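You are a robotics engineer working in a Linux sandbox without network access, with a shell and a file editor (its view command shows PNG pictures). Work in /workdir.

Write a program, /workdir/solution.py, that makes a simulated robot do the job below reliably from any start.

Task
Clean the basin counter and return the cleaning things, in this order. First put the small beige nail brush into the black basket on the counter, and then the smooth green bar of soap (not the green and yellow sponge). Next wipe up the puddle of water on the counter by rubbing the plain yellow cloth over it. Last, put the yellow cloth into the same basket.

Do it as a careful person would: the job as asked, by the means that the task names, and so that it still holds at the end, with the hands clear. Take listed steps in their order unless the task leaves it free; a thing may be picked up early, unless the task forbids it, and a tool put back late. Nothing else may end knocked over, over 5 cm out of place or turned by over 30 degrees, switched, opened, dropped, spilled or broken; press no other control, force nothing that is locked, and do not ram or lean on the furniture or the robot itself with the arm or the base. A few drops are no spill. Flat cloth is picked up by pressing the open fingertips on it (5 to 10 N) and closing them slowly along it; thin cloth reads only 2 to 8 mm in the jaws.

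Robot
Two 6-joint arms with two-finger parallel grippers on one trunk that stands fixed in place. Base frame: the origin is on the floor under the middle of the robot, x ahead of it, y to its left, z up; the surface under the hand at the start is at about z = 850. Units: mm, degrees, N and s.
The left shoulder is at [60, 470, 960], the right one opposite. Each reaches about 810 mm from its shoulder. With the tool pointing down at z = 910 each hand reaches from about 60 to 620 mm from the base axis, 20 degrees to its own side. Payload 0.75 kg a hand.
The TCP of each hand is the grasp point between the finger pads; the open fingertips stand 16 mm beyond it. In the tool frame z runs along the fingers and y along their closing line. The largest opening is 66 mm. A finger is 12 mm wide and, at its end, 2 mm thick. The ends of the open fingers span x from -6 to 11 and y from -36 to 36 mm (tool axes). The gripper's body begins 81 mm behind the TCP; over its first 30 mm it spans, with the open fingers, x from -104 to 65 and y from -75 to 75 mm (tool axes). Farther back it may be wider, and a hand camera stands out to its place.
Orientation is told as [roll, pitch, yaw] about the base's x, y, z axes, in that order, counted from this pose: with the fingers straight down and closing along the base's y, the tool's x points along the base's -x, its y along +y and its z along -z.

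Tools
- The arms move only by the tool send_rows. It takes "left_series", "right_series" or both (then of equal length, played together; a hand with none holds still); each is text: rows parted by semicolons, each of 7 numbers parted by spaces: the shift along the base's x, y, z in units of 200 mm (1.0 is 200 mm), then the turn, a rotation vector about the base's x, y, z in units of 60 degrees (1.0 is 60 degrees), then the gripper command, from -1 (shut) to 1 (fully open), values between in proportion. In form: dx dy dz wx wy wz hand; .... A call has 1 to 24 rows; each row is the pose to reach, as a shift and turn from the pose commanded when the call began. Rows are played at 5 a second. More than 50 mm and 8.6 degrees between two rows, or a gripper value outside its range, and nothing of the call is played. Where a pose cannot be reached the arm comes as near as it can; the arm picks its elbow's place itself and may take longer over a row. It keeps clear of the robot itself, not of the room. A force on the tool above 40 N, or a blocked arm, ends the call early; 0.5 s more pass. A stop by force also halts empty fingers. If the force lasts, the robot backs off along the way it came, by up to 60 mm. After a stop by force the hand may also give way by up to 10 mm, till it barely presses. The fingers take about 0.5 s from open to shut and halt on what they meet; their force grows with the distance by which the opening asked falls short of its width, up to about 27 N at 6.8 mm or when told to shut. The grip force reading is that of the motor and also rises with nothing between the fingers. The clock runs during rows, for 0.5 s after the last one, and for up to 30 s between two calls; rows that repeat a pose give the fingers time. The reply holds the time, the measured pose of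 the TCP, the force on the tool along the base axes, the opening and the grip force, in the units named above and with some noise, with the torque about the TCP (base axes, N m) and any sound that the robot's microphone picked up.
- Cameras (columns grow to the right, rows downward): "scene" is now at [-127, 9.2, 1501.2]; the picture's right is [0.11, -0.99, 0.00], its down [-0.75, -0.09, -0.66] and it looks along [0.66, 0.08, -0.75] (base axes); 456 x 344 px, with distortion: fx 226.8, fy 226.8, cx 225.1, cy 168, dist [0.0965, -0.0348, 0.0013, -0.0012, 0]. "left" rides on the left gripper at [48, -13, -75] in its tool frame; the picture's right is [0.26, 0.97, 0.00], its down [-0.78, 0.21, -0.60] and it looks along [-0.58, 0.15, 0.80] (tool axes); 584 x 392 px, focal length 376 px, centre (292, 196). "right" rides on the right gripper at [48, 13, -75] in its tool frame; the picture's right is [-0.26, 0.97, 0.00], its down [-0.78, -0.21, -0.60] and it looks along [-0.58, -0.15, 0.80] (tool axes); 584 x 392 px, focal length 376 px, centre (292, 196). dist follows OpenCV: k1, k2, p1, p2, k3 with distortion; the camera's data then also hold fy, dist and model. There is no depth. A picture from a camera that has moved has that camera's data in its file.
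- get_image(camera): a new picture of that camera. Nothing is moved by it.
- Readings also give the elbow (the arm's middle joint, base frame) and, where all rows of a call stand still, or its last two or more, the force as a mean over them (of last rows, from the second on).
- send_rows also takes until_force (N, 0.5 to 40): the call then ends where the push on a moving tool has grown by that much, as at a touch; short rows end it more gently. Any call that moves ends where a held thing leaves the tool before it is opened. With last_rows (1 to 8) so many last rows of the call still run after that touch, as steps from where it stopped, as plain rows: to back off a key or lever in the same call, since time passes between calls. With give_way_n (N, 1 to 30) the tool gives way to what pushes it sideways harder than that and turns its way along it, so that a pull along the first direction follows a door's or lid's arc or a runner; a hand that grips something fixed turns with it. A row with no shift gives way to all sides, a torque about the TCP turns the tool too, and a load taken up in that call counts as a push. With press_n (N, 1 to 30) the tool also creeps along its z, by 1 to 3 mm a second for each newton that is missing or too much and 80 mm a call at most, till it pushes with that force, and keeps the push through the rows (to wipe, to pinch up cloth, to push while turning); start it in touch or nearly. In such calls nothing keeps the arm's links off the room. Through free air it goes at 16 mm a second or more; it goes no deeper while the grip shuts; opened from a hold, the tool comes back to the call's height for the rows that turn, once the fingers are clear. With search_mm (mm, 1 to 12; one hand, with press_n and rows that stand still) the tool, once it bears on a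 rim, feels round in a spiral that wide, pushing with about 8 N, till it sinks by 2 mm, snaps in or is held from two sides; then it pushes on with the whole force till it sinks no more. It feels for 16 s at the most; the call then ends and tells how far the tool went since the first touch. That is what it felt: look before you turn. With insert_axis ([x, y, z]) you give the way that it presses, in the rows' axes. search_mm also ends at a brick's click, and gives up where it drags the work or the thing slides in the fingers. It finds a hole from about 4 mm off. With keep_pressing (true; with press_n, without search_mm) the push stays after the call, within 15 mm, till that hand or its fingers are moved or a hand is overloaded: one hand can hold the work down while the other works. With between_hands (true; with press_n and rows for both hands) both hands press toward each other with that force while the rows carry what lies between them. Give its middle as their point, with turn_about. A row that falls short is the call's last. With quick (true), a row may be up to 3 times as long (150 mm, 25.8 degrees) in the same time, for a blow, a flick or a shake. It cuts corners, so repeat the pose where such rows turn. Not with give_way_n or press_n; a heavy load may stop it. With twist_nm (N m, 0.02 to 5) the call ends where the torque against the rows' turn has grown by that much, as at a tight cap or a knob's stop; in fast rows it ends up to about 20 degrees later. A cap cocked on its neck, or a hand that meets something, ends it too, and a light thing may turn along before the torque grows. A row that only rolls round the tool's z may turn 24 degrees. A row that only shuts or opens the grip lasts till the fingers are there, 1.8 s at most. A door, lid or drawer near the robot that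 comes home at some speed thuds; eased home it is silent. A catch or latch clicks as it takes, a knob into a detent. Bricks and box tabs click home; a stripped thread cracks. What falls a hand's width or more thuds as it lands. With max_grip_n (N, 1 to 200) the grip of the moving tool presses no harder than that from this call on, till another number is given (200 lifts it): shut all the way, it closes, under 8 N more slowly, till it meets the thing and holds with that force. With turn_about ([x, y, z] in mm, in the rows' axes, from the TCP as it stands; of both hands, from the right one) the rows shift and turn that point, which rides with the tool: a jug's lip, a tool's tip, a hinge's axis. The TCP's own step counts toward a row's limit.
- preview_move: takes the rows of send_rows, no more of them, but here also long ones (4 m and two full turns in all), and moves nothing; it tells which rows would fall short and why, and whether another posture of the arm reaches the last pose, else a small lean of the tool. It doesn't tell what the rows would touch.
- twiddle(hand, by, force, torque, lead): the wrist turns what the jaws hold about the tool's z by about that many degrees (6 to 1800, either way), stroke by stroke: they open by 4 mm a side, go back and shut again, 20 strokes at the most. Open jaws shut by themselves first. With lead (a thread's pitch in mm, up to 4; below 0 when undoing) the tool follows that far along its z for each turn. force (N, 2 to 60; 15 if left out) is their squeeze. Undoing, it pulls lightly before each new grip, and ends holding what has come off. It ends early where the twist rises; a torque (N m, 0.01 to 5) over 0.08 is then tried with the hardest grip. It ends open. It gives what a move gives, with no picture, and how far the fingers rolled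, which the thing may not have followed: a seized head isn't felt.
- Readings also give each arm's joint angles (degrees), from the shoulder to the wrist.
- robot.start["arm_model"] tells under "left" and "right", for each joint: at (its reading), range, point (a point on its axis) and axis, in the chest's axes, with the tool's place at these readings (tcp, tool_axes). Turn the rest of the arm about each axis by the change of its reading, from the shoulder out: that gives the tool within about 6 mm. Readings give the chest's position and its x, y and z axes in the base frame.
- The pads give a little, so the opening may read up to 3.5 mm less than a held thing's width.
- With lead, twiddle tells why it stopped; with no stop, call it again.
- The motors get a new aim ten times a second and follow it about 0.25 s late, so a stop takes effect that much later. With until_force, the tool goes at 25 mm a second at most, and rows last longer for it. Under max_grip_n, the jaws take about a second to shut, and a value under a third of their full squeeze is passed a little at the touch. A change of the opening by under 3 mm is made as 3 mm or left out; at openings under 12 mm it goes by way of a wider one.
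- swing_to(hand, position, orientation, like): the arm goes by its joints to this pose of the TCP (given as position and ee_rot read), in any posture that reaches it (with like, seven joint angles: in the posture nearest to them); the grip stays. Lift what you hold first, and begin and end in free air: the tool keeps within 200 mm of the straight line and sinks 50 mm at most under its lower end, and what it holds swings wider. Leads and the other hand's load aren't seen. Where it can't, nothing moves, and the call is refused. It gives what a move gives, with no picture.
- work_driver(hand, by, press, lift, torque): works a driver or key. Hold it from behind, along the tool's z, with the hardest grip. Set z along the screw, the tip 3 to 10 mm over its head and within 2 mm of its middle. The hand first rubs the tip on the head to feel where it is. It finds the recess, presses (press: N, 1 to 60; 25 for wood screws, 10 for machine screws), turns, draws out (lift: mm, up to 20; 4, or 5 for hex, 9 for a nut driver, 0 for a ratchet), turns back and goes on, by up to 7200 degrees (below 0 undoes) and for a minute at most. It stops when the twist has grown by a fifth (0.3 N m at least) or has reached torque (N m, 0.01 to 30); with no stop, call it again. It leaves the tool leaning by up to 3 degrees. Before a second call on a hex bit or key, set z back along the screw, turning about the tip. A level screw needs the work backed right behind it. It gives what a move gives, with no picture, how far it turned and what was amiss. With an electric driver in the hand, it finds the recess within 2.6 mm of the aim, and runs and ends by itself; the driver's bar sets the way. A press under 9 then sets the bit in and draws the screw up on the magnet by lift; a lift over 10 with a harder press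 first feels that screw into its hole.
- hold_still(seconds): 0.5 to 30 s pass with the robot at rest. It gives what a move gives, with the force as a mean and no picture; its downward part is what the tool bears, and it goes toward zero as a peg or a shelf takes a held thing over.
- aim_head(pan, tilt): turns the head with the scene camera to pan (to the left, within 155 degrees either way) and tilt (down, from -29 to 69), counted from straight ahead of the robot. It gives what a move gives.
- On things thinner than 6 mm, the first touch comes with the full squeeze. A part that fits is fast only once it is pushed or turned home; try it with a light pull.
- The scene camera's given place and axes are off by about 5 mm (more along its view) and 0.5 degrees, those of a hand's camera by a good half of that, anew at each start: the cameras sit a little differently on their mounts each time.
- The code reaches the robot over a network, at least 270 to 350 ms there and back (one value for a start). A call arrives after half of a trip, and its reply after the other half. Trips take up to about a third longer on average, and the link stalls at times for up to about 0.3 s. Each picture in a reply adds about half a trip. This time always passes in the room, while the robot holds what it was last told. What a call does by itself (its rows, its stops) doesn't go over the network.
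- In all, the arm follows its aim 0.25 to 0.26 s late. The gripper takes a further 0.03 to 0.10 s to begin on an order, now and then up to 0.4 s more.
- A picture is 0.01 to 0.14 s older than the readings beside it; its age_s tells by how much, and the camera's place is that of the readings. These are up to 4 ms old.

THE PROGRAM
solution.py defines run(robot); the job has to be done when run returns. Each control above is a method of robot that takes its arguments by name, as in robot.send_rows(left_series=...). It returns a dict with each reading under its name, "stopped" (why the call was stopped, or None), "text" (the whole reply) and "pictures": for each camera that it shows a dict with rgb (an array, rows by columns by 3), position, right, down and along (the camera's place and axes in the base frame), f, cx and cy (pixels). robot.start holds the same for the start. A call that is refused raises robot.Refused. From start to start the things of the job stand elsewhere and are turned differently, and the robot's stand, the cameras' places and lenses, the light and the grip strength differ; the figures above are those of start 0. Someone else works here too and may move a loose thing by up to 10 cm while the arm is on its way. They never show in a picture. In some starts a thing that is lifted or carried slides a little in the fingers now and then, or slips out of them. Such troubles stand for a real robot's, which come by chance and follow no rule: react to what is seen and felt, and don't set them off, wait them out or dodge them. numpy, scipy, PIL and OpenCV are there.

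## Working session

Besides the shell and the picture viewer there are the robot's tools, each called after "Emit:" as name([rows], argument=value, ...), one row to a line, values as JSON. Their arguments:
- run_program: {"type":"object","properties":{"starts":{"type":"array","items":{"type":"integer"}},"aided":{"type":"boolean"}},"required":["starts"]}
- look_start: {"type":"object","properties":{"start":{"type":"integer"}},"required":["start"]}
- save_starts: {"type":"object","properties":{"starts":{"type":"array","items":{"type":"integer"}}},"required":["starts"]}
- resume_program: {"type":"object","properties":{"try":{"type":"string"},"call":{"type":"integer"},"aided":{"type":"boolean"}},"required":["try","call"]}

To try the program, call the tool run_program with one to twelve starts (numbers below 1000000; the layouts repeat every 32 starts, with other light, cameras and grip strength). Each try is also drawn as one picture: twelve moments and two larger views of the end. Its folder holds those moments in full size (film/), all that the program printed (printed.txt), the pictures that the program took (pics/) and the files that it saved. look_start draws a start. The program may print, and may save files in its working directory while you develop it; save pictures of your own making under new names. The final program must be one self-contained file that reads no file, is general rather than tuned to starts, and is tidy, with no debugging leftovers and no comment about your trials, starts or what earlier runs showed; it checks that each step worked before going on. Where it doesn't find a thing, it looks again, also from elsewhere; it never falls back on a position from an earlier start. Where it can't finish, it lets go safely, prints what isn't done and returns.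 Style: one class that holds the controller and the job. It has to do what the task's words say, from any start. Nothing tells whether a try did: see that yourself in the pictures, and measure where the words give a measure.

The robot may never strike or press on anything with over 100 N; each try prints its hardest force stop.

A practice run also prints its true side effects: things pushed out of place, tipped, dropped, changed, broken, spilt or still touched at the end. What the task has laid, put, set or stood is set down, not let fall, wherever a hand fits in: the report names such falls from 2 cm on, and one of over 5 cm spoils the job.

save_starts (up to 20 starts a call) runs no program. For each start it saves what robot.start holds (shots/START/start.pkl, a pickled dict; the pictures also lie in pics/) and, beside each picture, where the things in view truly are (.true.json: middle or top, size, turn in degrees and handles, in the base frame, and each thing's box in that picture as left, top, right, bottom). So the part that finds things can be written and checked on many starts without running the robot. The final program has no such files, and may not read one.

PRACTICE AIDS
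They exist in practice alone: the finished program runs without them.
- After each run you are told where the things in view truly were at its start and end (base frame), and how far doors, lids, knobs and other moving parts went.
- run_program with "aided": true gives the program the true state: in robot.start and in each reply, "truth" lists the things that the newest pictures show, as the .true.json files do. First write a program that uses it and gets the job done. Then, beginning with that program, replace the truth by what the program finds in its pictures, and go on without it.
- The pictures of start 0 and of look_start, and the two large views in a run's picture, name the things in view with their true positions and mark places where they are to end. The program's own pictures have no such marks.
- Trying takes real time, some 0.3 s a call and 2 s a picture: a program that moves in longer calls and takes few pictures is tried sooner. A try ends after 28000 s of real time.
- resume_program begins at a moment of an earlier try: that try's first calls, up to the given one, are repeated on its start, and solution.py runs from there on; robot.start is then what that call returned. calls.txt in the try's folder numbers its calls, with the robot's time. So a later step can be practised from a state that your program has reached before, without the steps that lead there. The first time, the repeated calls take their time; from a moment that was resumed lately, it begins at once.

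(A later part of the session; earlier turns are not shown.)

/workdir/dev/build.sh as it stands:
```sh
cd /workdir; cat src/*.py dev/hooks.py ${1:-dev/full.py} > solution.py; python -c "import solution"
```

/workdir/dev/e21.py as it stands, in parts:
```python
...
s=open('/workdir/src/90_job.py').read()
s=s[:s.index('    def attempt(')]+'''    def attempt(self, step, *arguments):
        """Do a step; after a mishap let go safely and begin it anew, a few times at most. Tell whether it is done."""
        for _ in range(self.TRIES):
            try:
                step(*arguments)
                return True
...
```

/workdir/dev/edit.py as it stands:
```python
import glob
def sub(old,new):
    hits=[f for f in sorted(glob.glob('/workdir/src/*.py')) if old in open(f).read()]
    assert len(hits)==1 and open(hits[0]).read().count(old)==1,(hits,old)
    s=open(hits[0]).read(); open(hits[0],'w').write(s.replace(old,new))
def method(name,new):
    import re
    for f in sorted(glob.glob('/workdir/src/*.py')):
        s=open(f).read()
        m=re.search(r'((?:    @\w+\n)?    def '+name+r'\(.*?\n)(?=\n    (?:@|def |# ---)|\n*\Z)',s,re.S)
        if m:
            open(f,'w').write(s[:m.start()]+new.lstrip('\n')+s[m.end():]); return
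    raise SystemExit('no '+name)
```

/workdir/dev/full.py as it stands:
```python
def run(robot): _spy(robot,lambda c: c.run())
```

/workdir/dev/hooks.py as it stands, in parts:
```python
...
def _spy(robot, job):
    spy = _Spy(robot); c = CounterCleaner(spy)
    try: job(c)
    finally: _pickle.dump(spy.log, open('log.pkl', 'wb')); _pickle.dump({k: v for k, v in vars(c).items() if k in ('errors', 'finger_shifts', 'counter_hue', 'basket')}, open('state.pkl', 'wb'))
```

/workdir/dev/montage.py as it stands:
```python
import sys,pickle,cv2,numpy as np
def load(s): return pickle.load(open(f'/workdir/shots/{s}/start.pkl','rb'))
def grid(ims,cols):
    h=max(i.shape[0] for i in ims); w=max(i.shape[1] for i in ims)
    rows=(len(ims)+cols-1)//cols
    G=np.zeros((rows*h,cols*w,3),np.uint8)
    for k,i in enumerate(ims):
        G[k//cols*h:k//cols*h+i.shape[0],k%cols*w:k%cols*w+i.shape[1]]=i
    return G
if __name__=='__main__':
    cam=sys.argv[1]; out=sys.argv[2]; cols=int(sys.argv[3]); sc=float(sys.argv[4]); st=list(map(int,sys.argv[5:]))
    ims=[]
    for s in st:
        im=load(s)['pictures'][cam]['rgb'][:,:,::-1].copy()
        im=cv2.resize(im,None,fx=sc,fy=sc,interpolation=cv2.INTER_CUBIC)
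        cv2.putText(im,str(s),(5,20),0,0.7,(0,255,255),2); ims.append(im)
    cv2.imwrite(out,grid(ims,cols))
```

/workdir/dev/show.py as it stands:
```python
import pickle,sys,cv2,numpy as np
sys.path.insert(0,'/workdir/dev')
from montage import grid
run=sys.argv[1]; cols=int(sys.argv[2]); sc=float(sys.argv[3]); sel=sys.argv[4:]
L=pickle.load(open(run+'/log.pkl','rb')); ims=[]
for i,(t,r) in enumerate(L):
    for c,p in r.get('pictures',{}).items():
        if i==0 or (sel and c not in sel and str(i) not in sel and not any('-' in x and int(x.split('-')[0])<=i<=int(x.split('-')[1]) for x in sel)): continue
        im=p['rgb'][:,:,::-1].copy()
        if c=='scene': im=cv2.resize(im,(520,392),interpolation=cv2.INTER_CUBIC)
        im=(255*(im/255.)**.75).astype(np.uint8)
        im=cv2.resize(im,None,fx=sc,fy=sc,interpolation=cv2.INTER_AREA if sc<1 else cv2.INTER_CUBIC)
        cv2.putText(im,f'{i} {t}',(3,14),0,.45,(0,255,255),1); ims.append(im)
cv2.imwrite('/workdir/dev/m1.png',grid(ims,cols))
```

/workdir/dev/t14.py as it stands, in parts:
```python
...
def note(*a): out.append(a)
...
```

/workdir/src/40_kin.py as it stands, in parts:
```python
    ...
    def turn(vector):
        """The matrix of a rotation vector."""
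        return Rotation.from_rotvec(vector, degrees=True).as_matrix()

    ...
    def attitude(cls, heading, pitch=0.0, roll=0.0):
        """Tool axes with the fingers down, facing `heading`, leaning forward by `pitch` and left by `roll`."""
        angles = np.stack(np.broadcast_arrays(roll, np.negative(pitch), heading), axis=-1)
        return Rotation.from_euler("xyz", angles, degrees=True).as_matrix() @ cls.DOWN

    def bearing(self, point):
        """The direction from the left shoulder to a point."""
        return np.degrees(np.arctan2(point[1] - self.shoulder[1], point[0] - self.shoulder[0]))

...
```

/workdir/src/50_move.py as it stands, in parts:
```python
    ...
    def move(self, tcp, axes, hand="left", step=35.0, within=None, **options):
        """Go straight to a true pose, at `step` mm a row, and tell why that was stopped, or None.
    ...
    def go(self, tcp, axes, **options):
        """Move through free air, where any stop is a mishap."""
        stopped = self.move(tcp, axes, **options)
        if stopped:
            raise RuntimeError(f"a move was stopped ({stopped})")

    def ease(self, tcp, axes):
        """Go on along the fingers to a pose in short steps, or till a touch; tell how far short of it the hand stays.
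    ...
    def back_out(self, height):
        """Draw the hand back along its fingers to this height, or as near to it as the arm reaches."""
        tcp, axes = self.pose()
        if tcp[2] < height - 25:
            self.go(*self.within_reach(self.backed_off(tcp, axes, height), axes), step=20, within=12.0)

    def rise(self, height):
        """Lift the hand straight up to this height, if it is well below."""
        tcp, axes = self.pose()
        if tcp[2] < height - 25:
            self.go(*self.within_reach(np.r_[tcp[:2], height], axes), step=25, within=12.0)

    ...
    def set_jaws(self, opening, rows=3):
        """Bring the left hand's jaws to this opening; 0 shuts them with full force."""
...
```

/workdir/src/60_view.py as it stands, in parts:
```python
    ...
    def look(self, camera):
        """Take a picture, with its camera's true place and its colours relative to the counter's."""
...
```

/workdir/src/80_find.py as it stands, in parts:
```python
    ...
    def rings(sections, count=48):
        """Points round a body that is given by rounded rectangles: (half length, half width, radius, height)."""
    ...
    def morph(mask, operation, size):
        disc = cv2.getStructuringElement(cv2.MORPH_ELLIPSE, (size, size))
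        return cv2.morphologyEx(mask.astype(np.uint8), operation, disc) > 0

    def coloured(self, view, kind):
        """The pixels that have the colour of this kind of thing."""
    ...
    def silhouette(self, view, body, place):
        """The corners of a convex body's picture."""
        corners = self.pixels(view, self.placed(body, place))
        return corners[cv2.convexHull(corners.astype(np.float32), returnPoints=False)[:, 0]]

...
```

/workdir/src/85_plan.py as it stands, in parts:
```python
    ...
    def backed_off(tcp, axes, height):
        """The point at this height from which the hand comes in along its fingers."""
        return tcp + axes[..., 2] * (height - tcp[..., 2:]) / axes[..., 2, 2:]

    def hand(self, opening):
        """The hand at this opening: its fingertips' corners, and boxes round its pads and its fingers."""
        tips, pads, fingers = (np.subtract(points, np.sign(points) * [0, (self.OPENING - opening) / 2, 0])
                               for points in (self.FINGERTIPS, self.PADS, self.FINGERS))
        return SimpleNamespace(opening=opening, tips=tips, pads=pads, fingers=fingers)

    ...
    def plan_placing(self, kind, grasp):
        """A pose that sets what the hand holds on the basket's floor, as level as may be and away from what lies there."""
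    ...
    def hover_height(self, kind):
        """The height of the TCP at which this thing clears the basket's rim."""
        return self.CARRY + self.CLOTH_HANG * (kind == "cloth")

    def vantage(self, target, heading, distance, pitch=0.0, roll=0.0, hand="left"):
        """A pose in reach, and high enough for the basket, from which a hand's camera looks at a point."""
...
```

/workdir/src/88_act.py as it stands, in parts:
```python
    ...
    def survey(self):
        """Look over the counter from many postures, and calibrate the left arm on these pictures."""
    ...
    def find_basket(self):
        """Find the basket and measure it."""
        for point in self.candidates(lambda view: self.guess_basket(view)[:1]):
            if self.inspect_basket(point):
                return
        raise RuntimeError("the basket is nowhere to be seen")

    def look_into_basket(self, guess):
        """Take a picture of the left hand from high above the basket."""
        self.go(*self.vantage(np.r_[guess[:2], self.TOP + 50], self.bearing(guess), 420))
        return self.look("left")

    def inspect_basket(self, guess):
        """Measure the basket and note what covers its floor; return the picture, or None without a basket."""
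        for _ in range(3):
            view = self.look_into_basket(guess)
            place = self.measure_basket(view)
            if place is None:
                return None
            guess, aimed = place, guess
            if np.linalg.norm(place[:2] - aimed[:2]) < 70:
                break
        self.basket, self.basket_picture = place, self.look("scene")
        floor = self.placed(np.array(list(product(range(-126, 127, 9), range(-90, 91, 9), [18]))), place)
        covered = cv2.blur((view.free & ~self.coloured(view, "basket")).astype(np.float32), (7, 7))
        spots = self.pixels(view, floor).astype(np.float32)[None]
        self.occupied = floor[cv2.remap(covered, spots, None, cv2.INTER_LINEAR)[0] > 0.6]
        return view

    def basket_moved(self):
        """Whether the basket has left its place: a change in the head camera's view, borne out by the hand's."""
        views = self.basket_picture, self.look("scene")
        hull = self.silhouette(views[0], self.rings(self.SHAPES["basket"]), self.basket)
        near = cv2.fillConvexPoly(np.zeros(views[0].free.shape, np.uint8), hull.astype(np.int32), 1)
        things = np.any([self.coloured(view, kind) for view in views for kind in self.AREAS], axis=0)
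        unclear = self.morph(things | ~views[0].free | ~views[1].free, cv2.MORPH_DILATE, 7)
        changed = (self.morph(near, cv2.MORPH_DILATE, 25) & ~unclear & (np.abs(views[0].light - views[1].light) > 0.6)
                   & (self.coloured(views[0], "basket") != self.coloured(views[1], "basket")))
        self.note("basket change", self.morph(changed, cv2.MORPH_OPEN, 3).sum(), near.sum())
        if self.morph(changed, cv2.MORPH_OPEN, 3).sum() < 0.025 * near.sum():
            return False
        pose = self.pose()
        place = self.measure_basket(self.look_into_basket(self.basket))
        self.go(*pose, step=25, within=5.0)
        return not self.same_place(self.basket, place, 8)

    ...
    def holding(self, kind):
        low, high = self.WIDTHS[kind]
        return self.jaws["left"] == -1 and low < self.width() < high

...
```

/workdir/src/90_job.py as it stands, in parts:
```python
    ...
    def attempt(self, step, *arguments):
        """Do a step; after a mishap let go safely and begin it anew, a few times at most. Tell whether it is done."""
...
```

Emit:
run_program(starts=[39,40,41,42], aided=true)

```text
start 39: the program ran to its end; ended at 309 s after 149 calls; force stops 0; side effects: nail brush was dropped, not set down; soap was dropped, not set down; nail brush was let fall 14 cm into its place; bar of soap was let fall 19 cm into its place; picture: runs/022_start39/film.png
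truly, at the start (base frame, mm): nail brush middle [345.0, 453.0, 867.0], turned -154.0 degrees; cleaning basket top [376.0, 717.0, 854.0], turned 77.0 degrees; bar of soap middle [662.0, 310.0, 865.0], turned 39.0 degrees; yellow duster middle [417.0, 318.0, 865.0], its own corners [[361.0, 311.0, 851.0], [428.0, 320.0, 851.0], [545.0, 297.0, 852.0], [392.0, 418.0, 852.0]], 42% lying open; cleaning basket middle [376.0, 717.0, 923.0], turned 77.0 degrees; checked cloth middle [334.0, 589.0, 871.0], its own corners [[254.0, 679.0, 870.0], [453.0, 620.0, 855.0], [426.0, 589.0, 857.0], [241.0, 656.0, 905.0]], 44% lying open; sponge middle [580.0, 420.0, 866.0]
truly, at the end (base frame, mm): nail brush middle [361.0, 771.0, 871.0], turned 166.0 degrees; cleaning basket top [377.0, 722.0, 854.0], turned 77.0 degrees; bar of soap middle [344.0, 690.0, 869.0], turned -12.0 degrees; yellow duster middle [417.0, 318.0, 865.0], its own corners [[361.0, 311.0, 851.0], [428.0, 320.0, 851.0], [545.0, 297.0, 852.0], [392.0, 418.0, 852.0]], 42% lying open; cleaning basket middle [377.0, 722.0, 923.0], turned 77.0 degrees; checked cloth middle [334.0, 593.0, 871.0], its own corners [[255.0, 683.0, 870.0], [454.0, 625.0, 855.0], [427.0, 593.0, 857.0], [242.0, 661.0, 904.0]], 44% lying open
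truly, parts that move: top left drawer slides from 0 (shut) to 420 (open) mm: 0 at the start, 0 to 0 on the way, 0 at the end; fan switch turns from 8 (shut) to -8 (open) degrees: 8 at the start, 8 to 8 on the way, 8 at the end; mirror light switch turns from 8 (shut) to -8 (open) degrees: -8 at the start, -8 to -8 on the way, -8 at the end; room light switch turns from 8 (shut) to -8 (open) degrees: -8 at the start, -8 to -8 on the way, -8 at the end; basin tap turns from 0 (shut) to 90 (open) degrees: 0 at the start, 0 to 0 on the way, 0 at the end
test drop brush 1
Mishap: test drop.
test drop soap 1
Mishap: test drop.

start 40: the program ran to its end; ended at 372 s after 173 calls; force stops 0; side effects: nail brush was dropped, not set down; soap was dropped, not set down; nail brush was let fall 15 cm into its place; bar of soap was let fall 19 cm into its place; picture: runs/022_start40/film.png
truly, at the start (base frame, mm): nail brush middle [326.0, 441.0, 867.0], turned 158.0 degrees; cleaning basket top [445.0, 672.0, 854.0], turned 6.0 degrees; bar of soap middle [582.0, 230.0, 865.0], turned -11.0 degrees; yellow duster middle [367.0, 268.0, 865.0], its own corners [[311.0, 261.0, 851.0], [378.0, 270.0, 851.0], [495.0, 247.0, 852.0], [342.0, 368.0, 852.0]], 42% lying open; cleaning basket middle [445.0, 672.0, 923.0], turned 6.0 degrees; sponge middle [530.0, 370.0, 866.0]
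truly, at the end (base frame, mm): nail brush middle [491.0, 684.0, 872.0], turned 96.0 degrees; cleaning basket top [448.0, 674.0, 854.0], turned 7.0 degrees; bar of soap middle [422.0, 645.0, 869.0], turned 98.0 degrees; yellow duster middle [367.0, 268.0, 865.0], its own corners [[311.0, 261.0, 851.0], [378.0, 270.0, 851.0], [495.0, 247.0, 852.0], [342.0, 368.0, 852.0]], 42% lying open; cleaning basket middle [448.0, 674.0, 923.0], turned 7.0 degrees; checked cloth middle [313.0, 671.0, 870.0], its own corners [[372.0, 775.0, 867.0], [381.0, 569.0, 855.0], [344.0, 585.0, 858.0], [346.0, 781.0, 902.0]], 44% lying open; sponge middle [530.0, 370.0, 866.0]
truly, parts that move: glass spray trigger turns from 0 (shut) to 20 (open) degrees: -0 at the start, -0 to -0 on the way, -0 at the end; top left drawer slides from 0 (shut) to 420 (open) mm: 0 at the start, 0 to 0 on the way, 0 at the end; washer water valve turns from 0 (shut) to 90 (open) degrees: -0 at the start, -0 to -0 on the way, -0 at the end; fan switch turns from 8 (shut) to -8 (open) degrees: 8 at the start, 8 to 8 on the way, 8 at the end; mirror light switch turns from 8 (shut) to -8 (open) degrees: -8 at the start, -8 to -8 on the way, -8 at the end; room light switch turns from 8 (shut) to -8 (open) degrees: -8 at the start, -8 to -8 on the way, -8 at the end; basin tap turns from 0 (shut) to 90 (open) degrees: 0 at the start, 0 to 0 on the way, 0 at the end
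test drop brush 1
Mishap: test drop.
Mishap: a move was stopped (stopped in row 8 (left hand): the held thing left the tool; the commanded pose is now the measured one).
test drop soap 1
Mishap: test drop.

start 41: the program ran to its end; ended at 282 s after 140 calls; force stops 0; side effects: nail brush was dropped, not set down; soap was dropped, not set down; nail brush was let fall 14 cm into its place; bar of soap was let fall 18 cm into its place; picture: runs/022_start41/film.png
truly, at the start (base frame, mm): nail brush middle [485.0, 398.0, 867.0], turned 147.0 degrees; bar of soap middle [606.0, 237.0, 865.0], turned -180.0 degrees; yellow duster middle [466.0, 268.0, 865.0], its own corners [[411.0, 262.0, 851.0], [479.0, 271.0, 851.0], [569.0, 257.0, 891.0], [436.0, 371.0, 851.0]], 42% lying open; cleaning basket middle [480.0, 618.0, 923.0], turned -7.0 degrees; checked cloth middle [349.0, 648.0, 871.0], its own corners [[430.0, 735.0, 867.0], [391.0, 532.0, 855.0], [357.0, 554.0, 859.0], [406.0, 746.0, 904.0]], 44% lying open
truly, at the end (base frame, mm): nail brush middle [527.0, 604.0, 871.0], turned 85.0 degrees; cleaning basket top [480.0, 618.0, 854.0], turned -7.0 degrees; bar of soap middle [457.0, 582.0, 869.0], turned -96.0 degrees; yellow duster middle [466.0, 268.0, 865.0], its own corners [[411.0, 262.0, 851.0], [479.0, 271.0, 851.0], [594.0, 240.0, 852.0], [437.0, 372.0, 851.0]], 45% lying open; cleaning basket middle [480.0, 618.0, 923.0], turned -7.0 degrees; checked cloth middle [348.0, 648.0, 871.0], its own corners [[430.0, 735.0, 867.0], [391.0, 532.0, 855.0], [357.0, 554.0, 859.0], [406.0, 746.0, 904.0]], 44% lying open
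truly, parts that move: top left drawer slides from 0 (shut) to 420 (open) mm: 0 at the start, 0 to 0 on the way, 0 at the end; middle left drawer slides from 0 (shut) to 420 (open) mm: 0 at the start, 0 to 0 on the way, 0 at the end
test drop brush 1
Mishap: test drop.
test drop soap 1
Mishap: test drop.

start 42: the program ran to its end; ended at 295 s after 140 calls; force stops 0; side effects: nail brush was dropped, not set down; soap was dropped, not set down; nail brush was let fall 14 cm into its place; bar of soap was let fall 18 cm into its place; picture: runs/022_start42/film.png
truly, at the start (base frame, mm): nail brush middle [286.0, 375.0, 867.0], turned 18.0 degrees; bar of soap middle [578.0, 245.0, 865.0], turned -147.0 degrees; yellow duster middle [416.0, 269.0, 865.0], its own corners [[361.0, 262.0, 851.0], [428.0, 270.0, 851.0], [535.0, 243.0, 866.0], [391.0, 370.0, 851.0]], 43% lying open; cleaning basket middle [432.0, 657.0, 923.0], turned -148.0 degrees; sponge middle [580.0, 370.0, 866.0]
truly, at the end (base frame, mm): nail brush middle [361.0, 611.0, 871.0], turned 32.0 degrees; cleaning basket top [433.0, 655.0, 854.0], turned -147.0 degrees; bar of soap middle [430.0, 692.0, 869.0], turned 123.0 degrees; yellow duster middle [416.0, 268.0, 865.0], its own corners [[361.0, 262.0, 851.0], [428.0, 270.0, 851.0], [543.0, 242.0, 854.0], [391.0, 370.0, 851.0]], 43% lying open; cleaning basket middle [433.0, 655.0, 923.0], turned -147.0 degrees; checked cloth middle [553.0, 717.0, 871.0], its own corners [[546.0, 597.0, 867.0], [446.0, 779.0, 855.0], [487.0, 781.0, 858.0], [572.0, 604.0, 904.0]], 44% lying open
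truly, parts that move: top left drawer slides from 0 (shut) to 420 (open) mm: 0 at the start, 0 to 0 on the way, 0 at the end; fan switch turns from 8 (shut) to -8 (open) degrees: 8 at the start, 8 to 8 on the way, 8 at the end; mirror light switch turns from 8 (shut) to -8 (open) degrees: -8 at the start, -8 to -8 on the way, -8 at the end
test drop brush 1
Mishap: test drop.
test drop soap 1
Mishap: test drop.
```

```bash
cd /workdir; for s in 39 40 41 42; do echo == $s; sed -n '/TEST DROP/,$p' runs/022_start$s/moves.txt | grep "#" | grep -v "ease\|basket \|within" | cut -c1-130 | sed 's/np.float64//g; s/^ *//; s/  */ /g' ; done
```

```text
== 39
# 41 TEST DROP brush 1
# 44 MISHAP RuntimeError('test drop')
# 48 measure brush ([351.8, 817.4, 854.0, -21.4], 180) 0.55 284 0
# 48 chosen [358.9 806.8 879.8] [ 20. 10. -21.] room [19.] reach 456.0 cost 22.5
# 54 measure again [350.8 817.4 854. -20.9] 0.83 395
# 63 chosen [357.4 773.3 890.6] [ 0. 0. -12.] room [24.] reach 514.0 cost -11.6
# 83 measure soap ([663.5, 317.8, 850.0, 39.7], 0) 1.0 231 0
# 83 chosen [661.5 316.8 871.1] [ -4. -20. 40.] room [200.] reach 580.0 cost 7.6
# 89 measure again [662.5 317.3 850. 38.7] 1.0 419
# 96 chosen [362.9 690.1 881.5] [ 0. -10. -12.] room [26.] reach 441.0 cost 3.8
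# 96 TEST DROP soap 1
# 99 MISHAP RuntimeError('test drop')
# 119 measure soap ([329.4, 693.5, 854.0, -16.2], 0) 1.0 273 0
# 119 chosen [329.5 693.5 870.5] [ 0. 5. -16.] room [19.] reach 469.0 cost 1.0
# 125 measure again [329.2 693.8 854. -15. ] 1.0 482
# 132 chosen [339.4 695. 876. ] [-10. 0. -12.] room [23.] reach 502.0 cost 4.1
== 40
# 42 TEST DROP brush 1
# 45 MISHAP RuntimeError('test drop')
# 49 measure brush ([533.9, 654.8, 854.0, 153.0], 90) 0.59 283 0
# 49 chosen [531.6 655.2 876.6] [ 8. -30. -27.] room [19.] reach 438.0 cost 12.3
# 55 measure again [554.5 648.2 854. 150.3] 0.4 435
# 59 measure brush ([533.9, 655.4, 854.0, 153.7], 90) 0.42 236 1
# 59 chosen [531.6 655.9 876.6] [ 8. -30. -26.] room [18.] reach 437.0 cost 12.3
# 65 measure again [539.2 653.2 854. 152.5] 0.53 458
# 73 MISHAP RuntimeError('a move was stopped (stopped in row 8 (left hand): the held thing left the tool; the commanded pose is
# 78 measure brush ([505.7, 662.5, 854.0, 147.2], 90) 0.59 275 0
# 78 chosen [499.4 666.5 874.2] [ 4. -15. -33.] room [19.] reach 499.0 cost 5.2
# 85 measure again [507.2 661.2 854. 147.2] 0.9 457
# 94 chosen [495. 663.2 877.7] [ 0. -10. 97.] room [23.] reach 543.0 cost -11.6
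# 118 measure soap ([568.5, 211.0, 850.0, -13.7], 0) 0.99 259 0
# 118 chosen [568.3 211.1 866.9] [ 0. -5. -14.] room [200.] reach 575.0 cost 0.4
# 124 measure again [568.6 210.7 850. -13.4] 1.0 486
# 131 chosen [425.3 632.5 874. ] [ 0. 0. 97.] room [22.] reach 494.0 cost 1.5
# 131 TEST DROP soap 1
# 134 MISHAP RuntimeError('test drop')
# 143 measure soap ([417.6, 629.8, 854.0, -86.6], 0) 0.95 262 0
# 143 chosen [417.6 629.9 870.5] [ 0. 5. 93.] room [23.] reach 497.0 cost 2.1
# 149 measure again [416.6 630.3 854. -89.3] 0.97 500
# 157 chosen [425.3 632.5 873.5] [ 0. 0. 97.] room [22.] reach 494.0 cost 1.6
== 41
# 41 TEST DROP brush 1
# 44 MISHAP RuntimeError('test drop')
# 48 measure brush ([517.7, 617.7, 854.0, -74.6], 0) 1.0 310 0
# 48 chosen [517.8 617.3 876.9] [ 0. -5. -75.] room [22.] reach 563.0 cost 6.1
# 54 measure again [517.2 617.7 854. -74.3] 0.69 604
# 63 chosen [526.1 597.5 880.4] [ 0. 0. 84.] room [22.] reach 563.0 cost -12.0
# 87 measure soap ([603.5, 232.1, 850.0, 0.8], 0) 0.86 249 0
# 87 chosen [603. 232.1 867.7] [ 0. -10. 1.] room [165.] reach 577.0 cost 1.5
# 93 measure again [ 6.051e+02 2.331e+02 8.500e+02 -1.000e-01] 0.98 464
# 101 chosen [458.1 616.6 871.7] [ 0. -10. 84.] room [25.] reach 492.0 cost 1.4
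# 101 TEST DROP soap 1
# 104 MISHAP RuntimeError('test drop')
# 110 measure soap ([457.9, 590.4, 854.0, -95.0], 0) 1.0 255 0
# 110 chosen [457.9 590.5 870.5] [ 0. 5. 85.] room [24.] reach 517.0 cost 2.0
# 116 measure again [456.3 591.8 854. -97.8] 0.93 492
# 124 chosen [454.2 580.8 873.5] [-0. 10. 84.] room [23.] reach 524.0 cost -0.1
== 42
# 42 TEST DROP brush 1
# 45 MISHAP RuntimeError('test drop')
# 57 measure brush ([387.1, 606.0, 854.0, 37.6], 180) 0.89 280 0
# 57 chosen [387.8 606.5 870.5] [ 0. 5. 38.] room [22.] reach 483.0 cost 0.3
# 63 measure again [385.1 607.5 854. 36.8] 0.61 467
# 71 chosen [370.4 613.7 874.4] [ 0. 10. 31.] room [29.] reach 498.0 cost -9.2
# 90 measure soap ([572.9, 237.0, 850.0, 33.2], 0) 0.96 234 0
# 90 chosen [572.8 236.9 866.9] [ 0. -5. 33.] room [200.] reach 578.0 cost 1.9
# 95 measure again [573.2 236.5 850. 32.4] 1.0 444
# 102 chosen [421.4 683.8 879.7] [ 0. 10. -59.] room [24.] reach 513.0 cost 10.2
# 102 TEST DROP soap 1
# 105 MISHAP RuntimeError('test drop')
# 109 measure soap ([426.6, 658.8, 862.4, -56.4], 0) 0.85 297 0
# 109 chosen [427. 659.8 884.2] [ -8. -5. -56.] room [25.] reach 544.0 cost 17.3
# 114 measure again [425.8 666. 862.4 -52.8] 0.86 435
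# 121 chosen [429.9 689. 884.5] [ 0. 10. -59.] room [25.] reach 521.0 cost 7.0
```

```bash
cd /workdir; grep -h "basket change" runs/0{16,17,18,19,20,21,22}_*/moves.txt | awk '{printf "%.3f\n",$5/$6}' | sort -n | tail -8 | tr '\n' ' '; grep -h "basket change" runs/0{16,17,18,19,20,21,22}_*/moves.txt | wc -l
cd dev; cat > e23.py <<'EOF'
from edit import *
method('basket_moved','''
    def basket_disturbed(self):
        """Whether the basket's outline has changed in the head camera's view since it was measured."""
        views = self.basket_picture, self.look("scene")
        hull = self.silhouette(views[0], self.rings(self.SHAPES["basket"]), self.basket)
        near = cv2.fillConvexPoly(np.zeros(views[0].free.shape, np.uint8), hull.astype(np.int32), 1)
        things = np.any([self.coloured(view, kind) for view in views for kind in self.AREAS], axis=0)
        unclear = self.morph(things | ~views[0].free | ~views[1].free, cv2.MORPH_DILATE, 7)
        changed = (self.morph(near, cv2.MORPH_DILATE, 25) & ~unclear & (np.abs(views[0].light - views[1].light) > 0.6)
                   & (self.coloured(views[0], "basket") != self.coloured(views[1], "basket")))
        self.note("basket change", self.morph(changed, cv2.MORPH_OPEN, 3).sum(), near.sum())
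        return self.morph(changed, cv2.MORPH_OPEN, 3).sum() > 0.03 * near.sum()
''')
method('set_in_basket','''
    def carry_over(self, kind, grasp):
        """Carry what the hand holds over its place in the basket; return the pose that sets it down there."""
        tcp, axes = self.plan_placing(kind, grasp)
        hover = self.hover_height(kind)
        self.rise(hover)
        self.go(self.backed_off(tcp, axes, hover), axes, step=25, within=5.0)
        if not self.holding(kind):
            raise RuntimeError(f"the {kind} slipped out")
        return tcp, axes

    def set_in_basket(self, kind, grasp):
        """Carry what the hand holds over the basket, lower it till it rests on the floor, and let go."""
        tcp, axes = self.carry_over(kind, grasp)
        if self.basket_disturbed():
            if self.inspect_basket(self.basket) is None:
                self.basket = None
                raise RuntimeError("the basket is no longer where it was")
            tcp, axes = self.carry_over(kind, grasp)
        self.go(tcp - 65 * axes[:, 2], axes, step=15)
        if self.ease(tcp, axes) > 45:
            raise RuntimeError(f"the {kind} met something on its way down")
        self.set_jaws(grasp.hand.opening, rows=5)
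        self.back_out(self.CARRY)
        self.set_jaws(self.OPENING)
''')
EOF
python e23.py; cd ..; cat > dev/push.py <<'EOF'
def _push(c,d):
    # drag the basket by its inner wall, unknown to the program
    b=c.basket; d=np.array(d,float); n=np.linalg.norm(d); u=np.r_[d/n,0]
    R=c.turn([0,0,b[3]]); l=R.T@u; ext=min(150/max(abs(l[0]),1e-3),115/max(abs(l[1]),1e-3))
    ax=c.attitude(c.bearing(b),5); p=np.r_[b[:2],975]+u*(ext-45)
    c.set_jaws(0); c.go(np.r_[p[:2],1050],ax); c.go(p,ax,step=10); c.move(p+u*(35+n),ax,step=6); c.move(p,ax); c.back_out(1050); c.set_jaws(66)
    c.note('PUSHED',d)
def job(c):
    c.survey(); c.find_basket()
    _push(c,(0,45)); c.attempt(c.put_away,'brush')
    _push(c,(-25,-25)); c.attempt(c.put_away,'soap')
    _push(c,(30,30)); c.attempt(c.put_cloth_away)
def run(robot): _spy(robot,job)
EOF
sh dev/build.sh dev/push.py
```

```text
0.002 0.002 0.003 0.004 0.004 0.004 0.008 0.022 111grep: runs/017_*/moves.txt: No such file or directory
grep: runs/017_*/moves.txt: No such file or directory
```

Emit:
run_program(starts=[43,44,45], aided=true)

```text
start 43: the program ran to its end; ended at 608 s after 269 calls; force stops 0; side effects: basket was pushed out of place; dirty cloth was laid on the spill, not wiped over it; picture: runs/023_start43/film.png
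truly, at the start (base frame, mm): nail brush middle [268.0, 398.0, 867.0], turned -94.0 degrees; cleaning basket top [349.0, 631.0, 854.0], turned -176.0 degrees; bar of soap middle [578.0, 279.0, 865.0], turned 5.0 degrees; yellow duster middle [367.0, 268.0, 865.0], its own corners [[311.0, 261.0, 851.0], [378.0, 270.0, 851.0], [495.0, 247.0, 852.0], [342.0, 368.0, 852.0]], 42% lying open; cleaning basket middle [349.0, 631.0, 923.0], turned -176.0 degrees; sponge middle [530.0, 370.0, 866.0]
truly, at the end (base frame, mm): nail brush middle [296.0, 652.0, 871.0], turned 100.0 degrees; bar of soap middle [363.0, 661.0, 869.0], turned 101.0 degrees; yellow duster middle [348.0, 676.0, 885.0], its own corners [[326.0, 645.0, 874.0], [345.0, 667.0, 882.0], [390.0, 704.0, 857.0], [273.0, 730.0, 855.0]], 33% lying open; cleaning basket middle [345.0, 690.0, 923.0], turned -169.0 degrees; checked cloth middle [479.0, 702.0, 864.0], its own corners [[426.0, 594.0, 866.0], [401.0, 800.0, 855.0], [441.0, 788.0, 856.0], [451.0, 593.0, 885.0]], 48% lying open
truly, parts that move: top left drawer slides from 0 (shut) to 420 (open) mm: 0 at the start, 0 to 0 on the way, 0 at the end; fan switch turns from 8 (shut) to -8 (open) degrees: 8 at the start, 8 to 8 on the way, 8 at the end; mirror light switch turns from 8 (shut) to -8 (open) degrees: -8 at the start, -8 to -8 on the way, -8 at the end; room light switch turns from 8 (shut) to -8 (open) degrees: -8 at the start, -8 to -8 on the way, -8 at the end; basin tap turns from 0 (shut) to 90 (open) degrees: 0 at the start, 0 to 0 on the way, 0 at the end; washer start button slides from 0 (shut) to 2 (open) mm: -0 at the start, -0 to -0 on the way, -0 at the end; washer power button slides from 0 (shut) to 2 (open) mm: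 -0 at the start, -0 to -0 on the way, -0 at the end; washer water valve turns from 0 (shut) to 90 (open) degrees: -0 at the start, -0 to -0 on the way, -0 at the end
Mishap: the basket is no longer where it was.
Mishap: the basket is no longer where it was.
Mishap: the basket is no longer where it was.

start 44: the program crashed; ended at 393 s after 183 calls; force stops 0; side effects: none; picture: runs/023_start44/film.png
truly, at the start (base frame, mm): nail brush middle [389.0, 397.0, 867.0], turned 175.0 degrees; bar of soap middle [622.0, 198.0, 865.0], turned -47.0 degrees; yellow duster middle [417.0, 218.0, 865.0], its own corners [[361.0, 211.0, 851.0], [428.0, 220.0, 851.0], [545.0, 197.0, 852.0], [392.0, 318.0, 852.0]], 42% lying open; cleaning basket middle [494.0, 624.0, 923.0], turned 176.0 degrees; sponge middle [580.0, 320.0, 866.0]
truly, at the end (base frame, mm): nail brush middle [407.0, 627.0, 871.0], turned -95.0 degrees; cleaning basket top [464.0, 641.0, 854.0], turned 176.0 degrees; bar of soap middle [483.0, 646.0, 869.0], turned 83.0 degrees; yellow duster middle [417.0, 218.0, 865.0], its own corners [[361.0, 211.0, 851.0], [428.0, 220.0, 851.0], [545.0, 197.0, 852.0], [392.0, 318.0, 852.0]], 42% lying open; cleaning basket middle [464.0, 641.0, 923.0], turned 176.0 degrees; checked cloth middle [598.0, 619.0, 867.0], its own corners [[520.0, 528.0, 865.0], [546.0, 733.0, 855.0], [582.0, 713.0, 856.0], [544.0, 519.0, 892.0]], 46% lying open; top left drawer middle [474.0, 503.0, 666.0], slid to 0.0 (shut 0.0, open 420.0); washer water valve middle [941.0, 650.0, 980.0], turned to -0.0 degrees (shut 0.0, open 90.0); glass spray middle [870.0, 480.0, 985.0], turned -70.0 degrees; sponge middle [580.0, 320.0, 866.0]
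truly, parts that move: top left drawer slides from 0 (shut) to 420 (open) mm: 0 at the start, 0 to 0 on the way, 0 at the end; washer water valve turns from 0 (shut) to 90 (open) degrees: -0 at the start, -0 to -0 on the way, -0 at the end; fan switch turns from 8 (shut) to -8 (open) degrees: 8 at the start, 8 to 8 on the way, 8 at the end; mirror light switch turns from 8 (shut) to -8 (open) degrees: -8 at the start, -8 to -8 on the way, -8 at the end; room light switch turns from 8 (shut) to -8 (open) degrees: -8 at the start, -8 to -8 on the way, -8 at the end
Mishap: the basket is no longer where it was.
Mishap: the basket is no longer where it was.
Traceback (most recent call last):
  File "solution.py", line 1233, in run
    def run(robot): _spy(robot,job)
                    ~~~~^^^^^^^^^^^
  File "solution.py", line 1219, in _spy
    try: job(c)
         ~~~^^^
  File "solution.py", line 1232, in job
    _push(c,(30,30)); c.attempt(c.put_cloth_away)
    ~~~~~^^^^^^^^^^^
  File "solution.py", line 1226, in _push
    c.set_jaws(0); c.go(np.r_[p[:2],1050],ax); c.go(p,ax,step=10); c.move(p+u*(35+n),ax,step=6); c.move(p,ax); c.back_out(1050); c.set_jaws(66)
                                                                   ~~~~~~^^^^^^^^^^^^^^^^^^^^^^
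  File "solution.py", line 196, in move
    raise RuntimeError(f"the {hand} hand cannot reach {np.round(tcp)}")
RuntimeError: the left hand cannot reach [592. 781. 975.]

start 45: the program ran to its end; ended at 580 s after 264 calls; force stops 0; side effects: dirty cloth was laid on the spill, not wiped over it; picture: runs/023_start45/film.png
truly, at the start (base frame, mm): nail brush middle [510.0, 392.0, 867.0], turned -22.0 degrees; cleaning basket top [453.0, 596.0, 854.0], turned 172.0 degrees; bar of soap middle [683.0, 208.0, 865.0], turned 16.0 degrees; yellow duster middle [467.0, 218.0, 865.0], its own corners [[411.0, 211.0, 851.0], [478.0, 220.0, 851.0], [595.0, 197.0, 852.0], [442.0, 318.0, 852.0]], 42% lying open; cleaning basket middle [453.0, 596.0, 923.0], turned 172.0 degrees
truly, at the end (base frame, mm): nail brush middle [401.0, 615.0, 871.0], turned 90.0 degrees; bar of soap middle [467.0, 667.0, 869.0], turned 89.0 degrees; yellow duster middle [454.0, 646.0, 894.0], its own corners [[418.0, 633.0, 889.0], [495.0, 669.0, 879.0], [527.0, 686.0, 855.0], [385.0, 674.0, 878.0]], 23% lying open; cleaning basket middle [453.0, 643.0, 923.0], turned -180.0 degrees; checked cloth middle [587.0, 629.0, 865.0], its own corners [[515.0, 534.0, 866.0], [526.0, 739.0, 855.0], [565.0, 721.0, 856.0], [540.0, 527.0, 890.0]], 47% lying open
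truly, parts that move: top left drawer slides from 0 (shut) to 420 (open) mm: 0 at the start, 0 to 0 on the way, 0 at the end; washer start button slides from 0 (shut) to 2 (open) mm: -0 at the start, -0 to -0 on the way, -0 at the end; washer power button slides from 0 (shut) to 2 (open) mm: -0 at the start, -0 to -0 on the way, -0 at the end; fan switch turns from 8 (shut) to -8 (open) degrees: 8 at the start, 8 to 8 on the way, 8 at the end; mirror light switch turns from 8 (shut) to -8 (open) degrees: -8 at the start, -8 to -8 on the way, -8 at the end; room light switch turns from 8 (shut) to -8 (open) degrees: -8 at the start, -8 to -8 on the way, -8 at the end; basin tap turns from 0 (shut) to 90 (open) degrees: 0 at the start, 0 to 0 on the way, 0 at the end; washer water valve turns from 0 (shut) to 90 (open) degrees: -0 at the start, -0 to -0 on the way, -0 at the end
Mishap: the basket is no longer where it was.
Mishap: the basket is no longer where it was.
Mishap: the basket is no longer where it was.
```

```bash
cd /workdir; for s in 43 45; do grep -h "basket\b.*\[\|basket change\|MISHAP" runs/023_start$s/moves.txt | grep "#" | sed 's/np.float64//g; s/, 850.0//g; s/^ *//' | cut -c1-170; done; python dev/show.py runs/023_start43 3 0.6 $(grep -B1 MISHAP runs/023_start43/moves.txt | grep "basket \[" | awk '{print $2}')
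```

```text
# 24 basket [(477, (0.92), [346.8, 622.7, 3.8]), (128, (0.36), [339.4, 638.3, 136.8]), (477, (0.92), [346.8, 622.7, 3.8]), (173, (0.46), [282.8, 655.1, 95.0])]
# 52 basket change 571 3315
# 54 basket [(138, (0.43), [510.7, 483.9, 14.6]), (147, (0.49), [509.7, 445.1, 116.4]), (113, (0.35), [527.7, 487.8, 15.6]), (147, (0.49), [509.7, 445.1, 116.4])]
# 54 MISHAP RuntimeError('the basket is no longer where it was')
# 65 basket [(457, (0.89), [347.6, 671.0, 4.2]), (457, (0.89), [347.6, 671.0, 4.2]), (165, (0.43), [342.0, 700.0, 153.3]), (149, (0.57), [290.7, 703.4, 93.0])]
# 87 basket change 0 3204
# 100 basket [(474, (0.88), [347.7, 670.3, 4.0]), (474, (0.88), [347.7, 670.3, 4.0]), (189, (0.74), [308.8, 704.0, 93.0]), (474, (0.88), [347.7, 670.3, 184.0])]
# 138 basket change 343 3200
# 140 basket [(142, (0.53), [532.2, 493.0, 14.6]), (120, (0.42), [504.8, 463.5, 124.6])]
# 140 MISHAP RuntimeError('the basket is no longer where it was')
# 152 basket [(480, (0.85), [309.1, 637.1, 9.5]), (114, (0.33), [305.9, 660.2, 140.5]), (475, (0.85), [309.2, 637.0, 9.4]), (189, (0.58), [266.4, 667.1, 99.6])]
# 173 basket change 0 3461
# 186 basket [(528, (0.91), [309.2, 636.8, 9.5]), (528, (0.91), [309.2, 636.8, 9.5]), (211, (0.73), [267.3, 666.7, 98.8]), (144, (0.47), [308.1, 646.9, 133.3])]
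# 218 basket change 488 3467
# 220 basket [(177, (0.43), [342.8, 706.3, 148.4]), (167, (0.46), [390.3, 716.1, 61.7]), (95, (0.32), [395.2, 705.9, -3.7]), (126, (0.32), [365.4, 711.5, 132.3])]
# 220 MISHAP RuntimeError('the basket is no longer where it was')
# 231 basket [(429, (0.91), [344.6, 682.4, 10.6]), (429, (0.91), [344.6, 682.4, 10.6]), (155, (0.39), [337.3, 704.8, 146.1]), (146, (0.58), [265.7, 719.2, 78.6])]
# 256 basket change 0 3169
# 268 basket [(470, (0.89), [344.2, 681.8, 11.1]), (470, (0.89), [344.2, 681.8, 11.1]), (144, (0.32), [342.3, 704.1, 143.4]), (471, (0.89), [344.2, 681.8, 11.1])]
# 24 basket [(530, (1.0), [457.5, 584.2, -8.8]), (167, (0.39), [445.8, 598.6, 136.3]), (246, (0.53), [452.4, 626.4, 24.5]), (182, (0.46), [422.2, 625.2, 69.2])]
# 51 basket change 883 3990
# 53 basket [(140, (0.47), [618.2, 422.8, 1.9]), (135, (0.49), [582.6, 385.5, 88.7]), (135, (0.49), [582.5, 385.5, 88.7]), (140, (0.47), [618.2, 422.8, 1.9])]
# 53 MISHAP RuntimeError('the basket is no longer where it was')
# 63 basket [(522, (0.91), [457.1, 629.9, -10.8]), (525, (0.92), [457.1, 629.9, 169.2]), (135, (0.28), [439.6, 681.0, 36.6]), (254, (0.56), [427.0, 672.6, 76.2])]
# 85 basket change 0 3855
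# 99 basket [(518, (0.92), [456.9, 630.1, -10.4]), (518, (0.92), [456.9, 630.1, 169.6]), (171, (0.37), [441.6, 683.8, 35.4]), (266, (0.62), [426.8, 672.8, 77.3])]
# 128 basket change 556 3851
# 130 basket [(77, (0.33), [638.9, 437.6, -1.6]), (86, (0.36), [591.3, 418.8, 120.5]), (94, (0.41), [581.3, 390.7, 88.0]), (83, (0.36), [595.2, 458.9, 28.9])]
# 130 MISHAP RuntimeError('the basket is no longer where it was')
# 140 basket [(495, (0.89), [431.8, 601.2, -6.9]), (174, (0.38), [424.7, 621.5, 143.7]), (215, (0.43), [424.5, 644.5, 28.0]), (152, (0.35), [396.6, 641.2, 74.1])]
# 162 basket change 0 4047
# 176 basket [(515, (0.9), [431.9, 601.2, -6.8]), (191, (0.36), [427.2, 625.4, 145.0]), (199, (0.37), [423.2, 645.4, 29.2]), (207, (0.46), [382.7, 644.1, 82.5])]
# 210 basket change 607 4038
# 212 basket [(152, (0.35), [473.0, 668.2, 136.9]), (137, (0.35), [511.0, 669.7, 109.3]), (147, (0.42), [542.4, 662.2, 38.1]), (117, (0.31), [548.2, 631.7, 6.3])]
# 212 MISHAP RuntimeError('the basket is no longer where it was')
# 223 basket [(488, (0.88), [457.6, 630.6, -0.4]), (255, (0.46), [445.8, 675.8, 35.2]), (195, (0.4), [452.0, 652.2, 143.9]), (170, (0.39), [417.2, 666.6, 78.0])]
# 251 basket change 0 3782
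# 263 basket [(488, (0.88), [457.6, 630.6, -0.3]), (270, (0.51), [443.6, 675.8, 34.7]), (231, (0.46), [455.1, 663.1, 153.0]), (164, (0.41), [417.2, 665.3, 78.9])]
```

View /workdir/dev/m1.png

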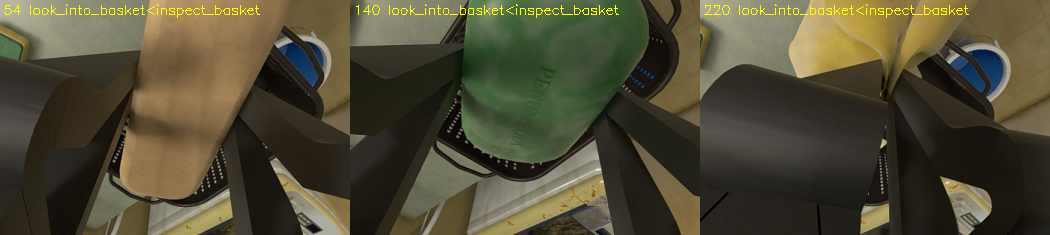

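```bash
cd /workdir/dev; cat > e24.py <<'EOF'
from edit import *
import re
f='/workdir/src/88_act.py'; s=open(f).read()
a=s.index('    def carry_over('); b=s.index('    def set_in_basket(')
open(f,'w').write(s[:a]+s[b:])
method('set_in_basket','''
    def set_in_basket(self, kind, grasp):
        """Carry what the hand holds over the basket, lower it till it rests on the floor, and let go."""
        tcp, axes = self.plan_placing(kind, grasp)
        hover = self.hover_height(kind)
        self.rise(hover)
        self.go(self.backed_off(tcp, axes, hover), axes, step=25, within=5.0)
        if not self.holding(kind):
            raise RuntimeError(f"the {kind} slipped out")
        if self.basket_moved():
            self.basket = None
            raise RuntimeError("the basket was moved")
        self.go(tcp - 65 * axes[:, 2], axes, step=15)
        if self.ease(tcp, axes) > 45:
            raise RuntimeError(f"the {kind} met something on its way down")
        self.set_jaws(grasp.hand.opening, rows=5)
        self.back_out(self.CARRY)
        self.set_jaws(self.OPENING)
''')
sub('def basket_disturbed','def basket_moved')
sub('> 0.03 * near.sum()','> 0.045 * near.sum()')
f='/workdir/src/85_plan.py'; s=open(f).read()
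a=s.index('    def look_into_basket('); b=s.index('    def inspect_basket(')
open(f,'w').write(s[:a]+s[b:]) if 'look_into_basket' in s else None
EOF
grep -l "def look_into_basket" ../src/*.py; sed -i "s#src/85_plan.py#src/$(basename $(grep -l 'def look_into_basket' ../src/*.py))#" e24.py; cat >> e24.py <<'EOF'
sub('''            view = self.look_into_basket(guess)
''','''            self.go(*self.vantage(np.r_[guess[:2], self.TOP + 50], self.bearing(guess), 420))
            view = self.look("left")
''')
EOF
python e24.py; cd ..; sh dev/build.sh; grep -c look_into solution.py
```

```text
../src/88_act.py
0
```

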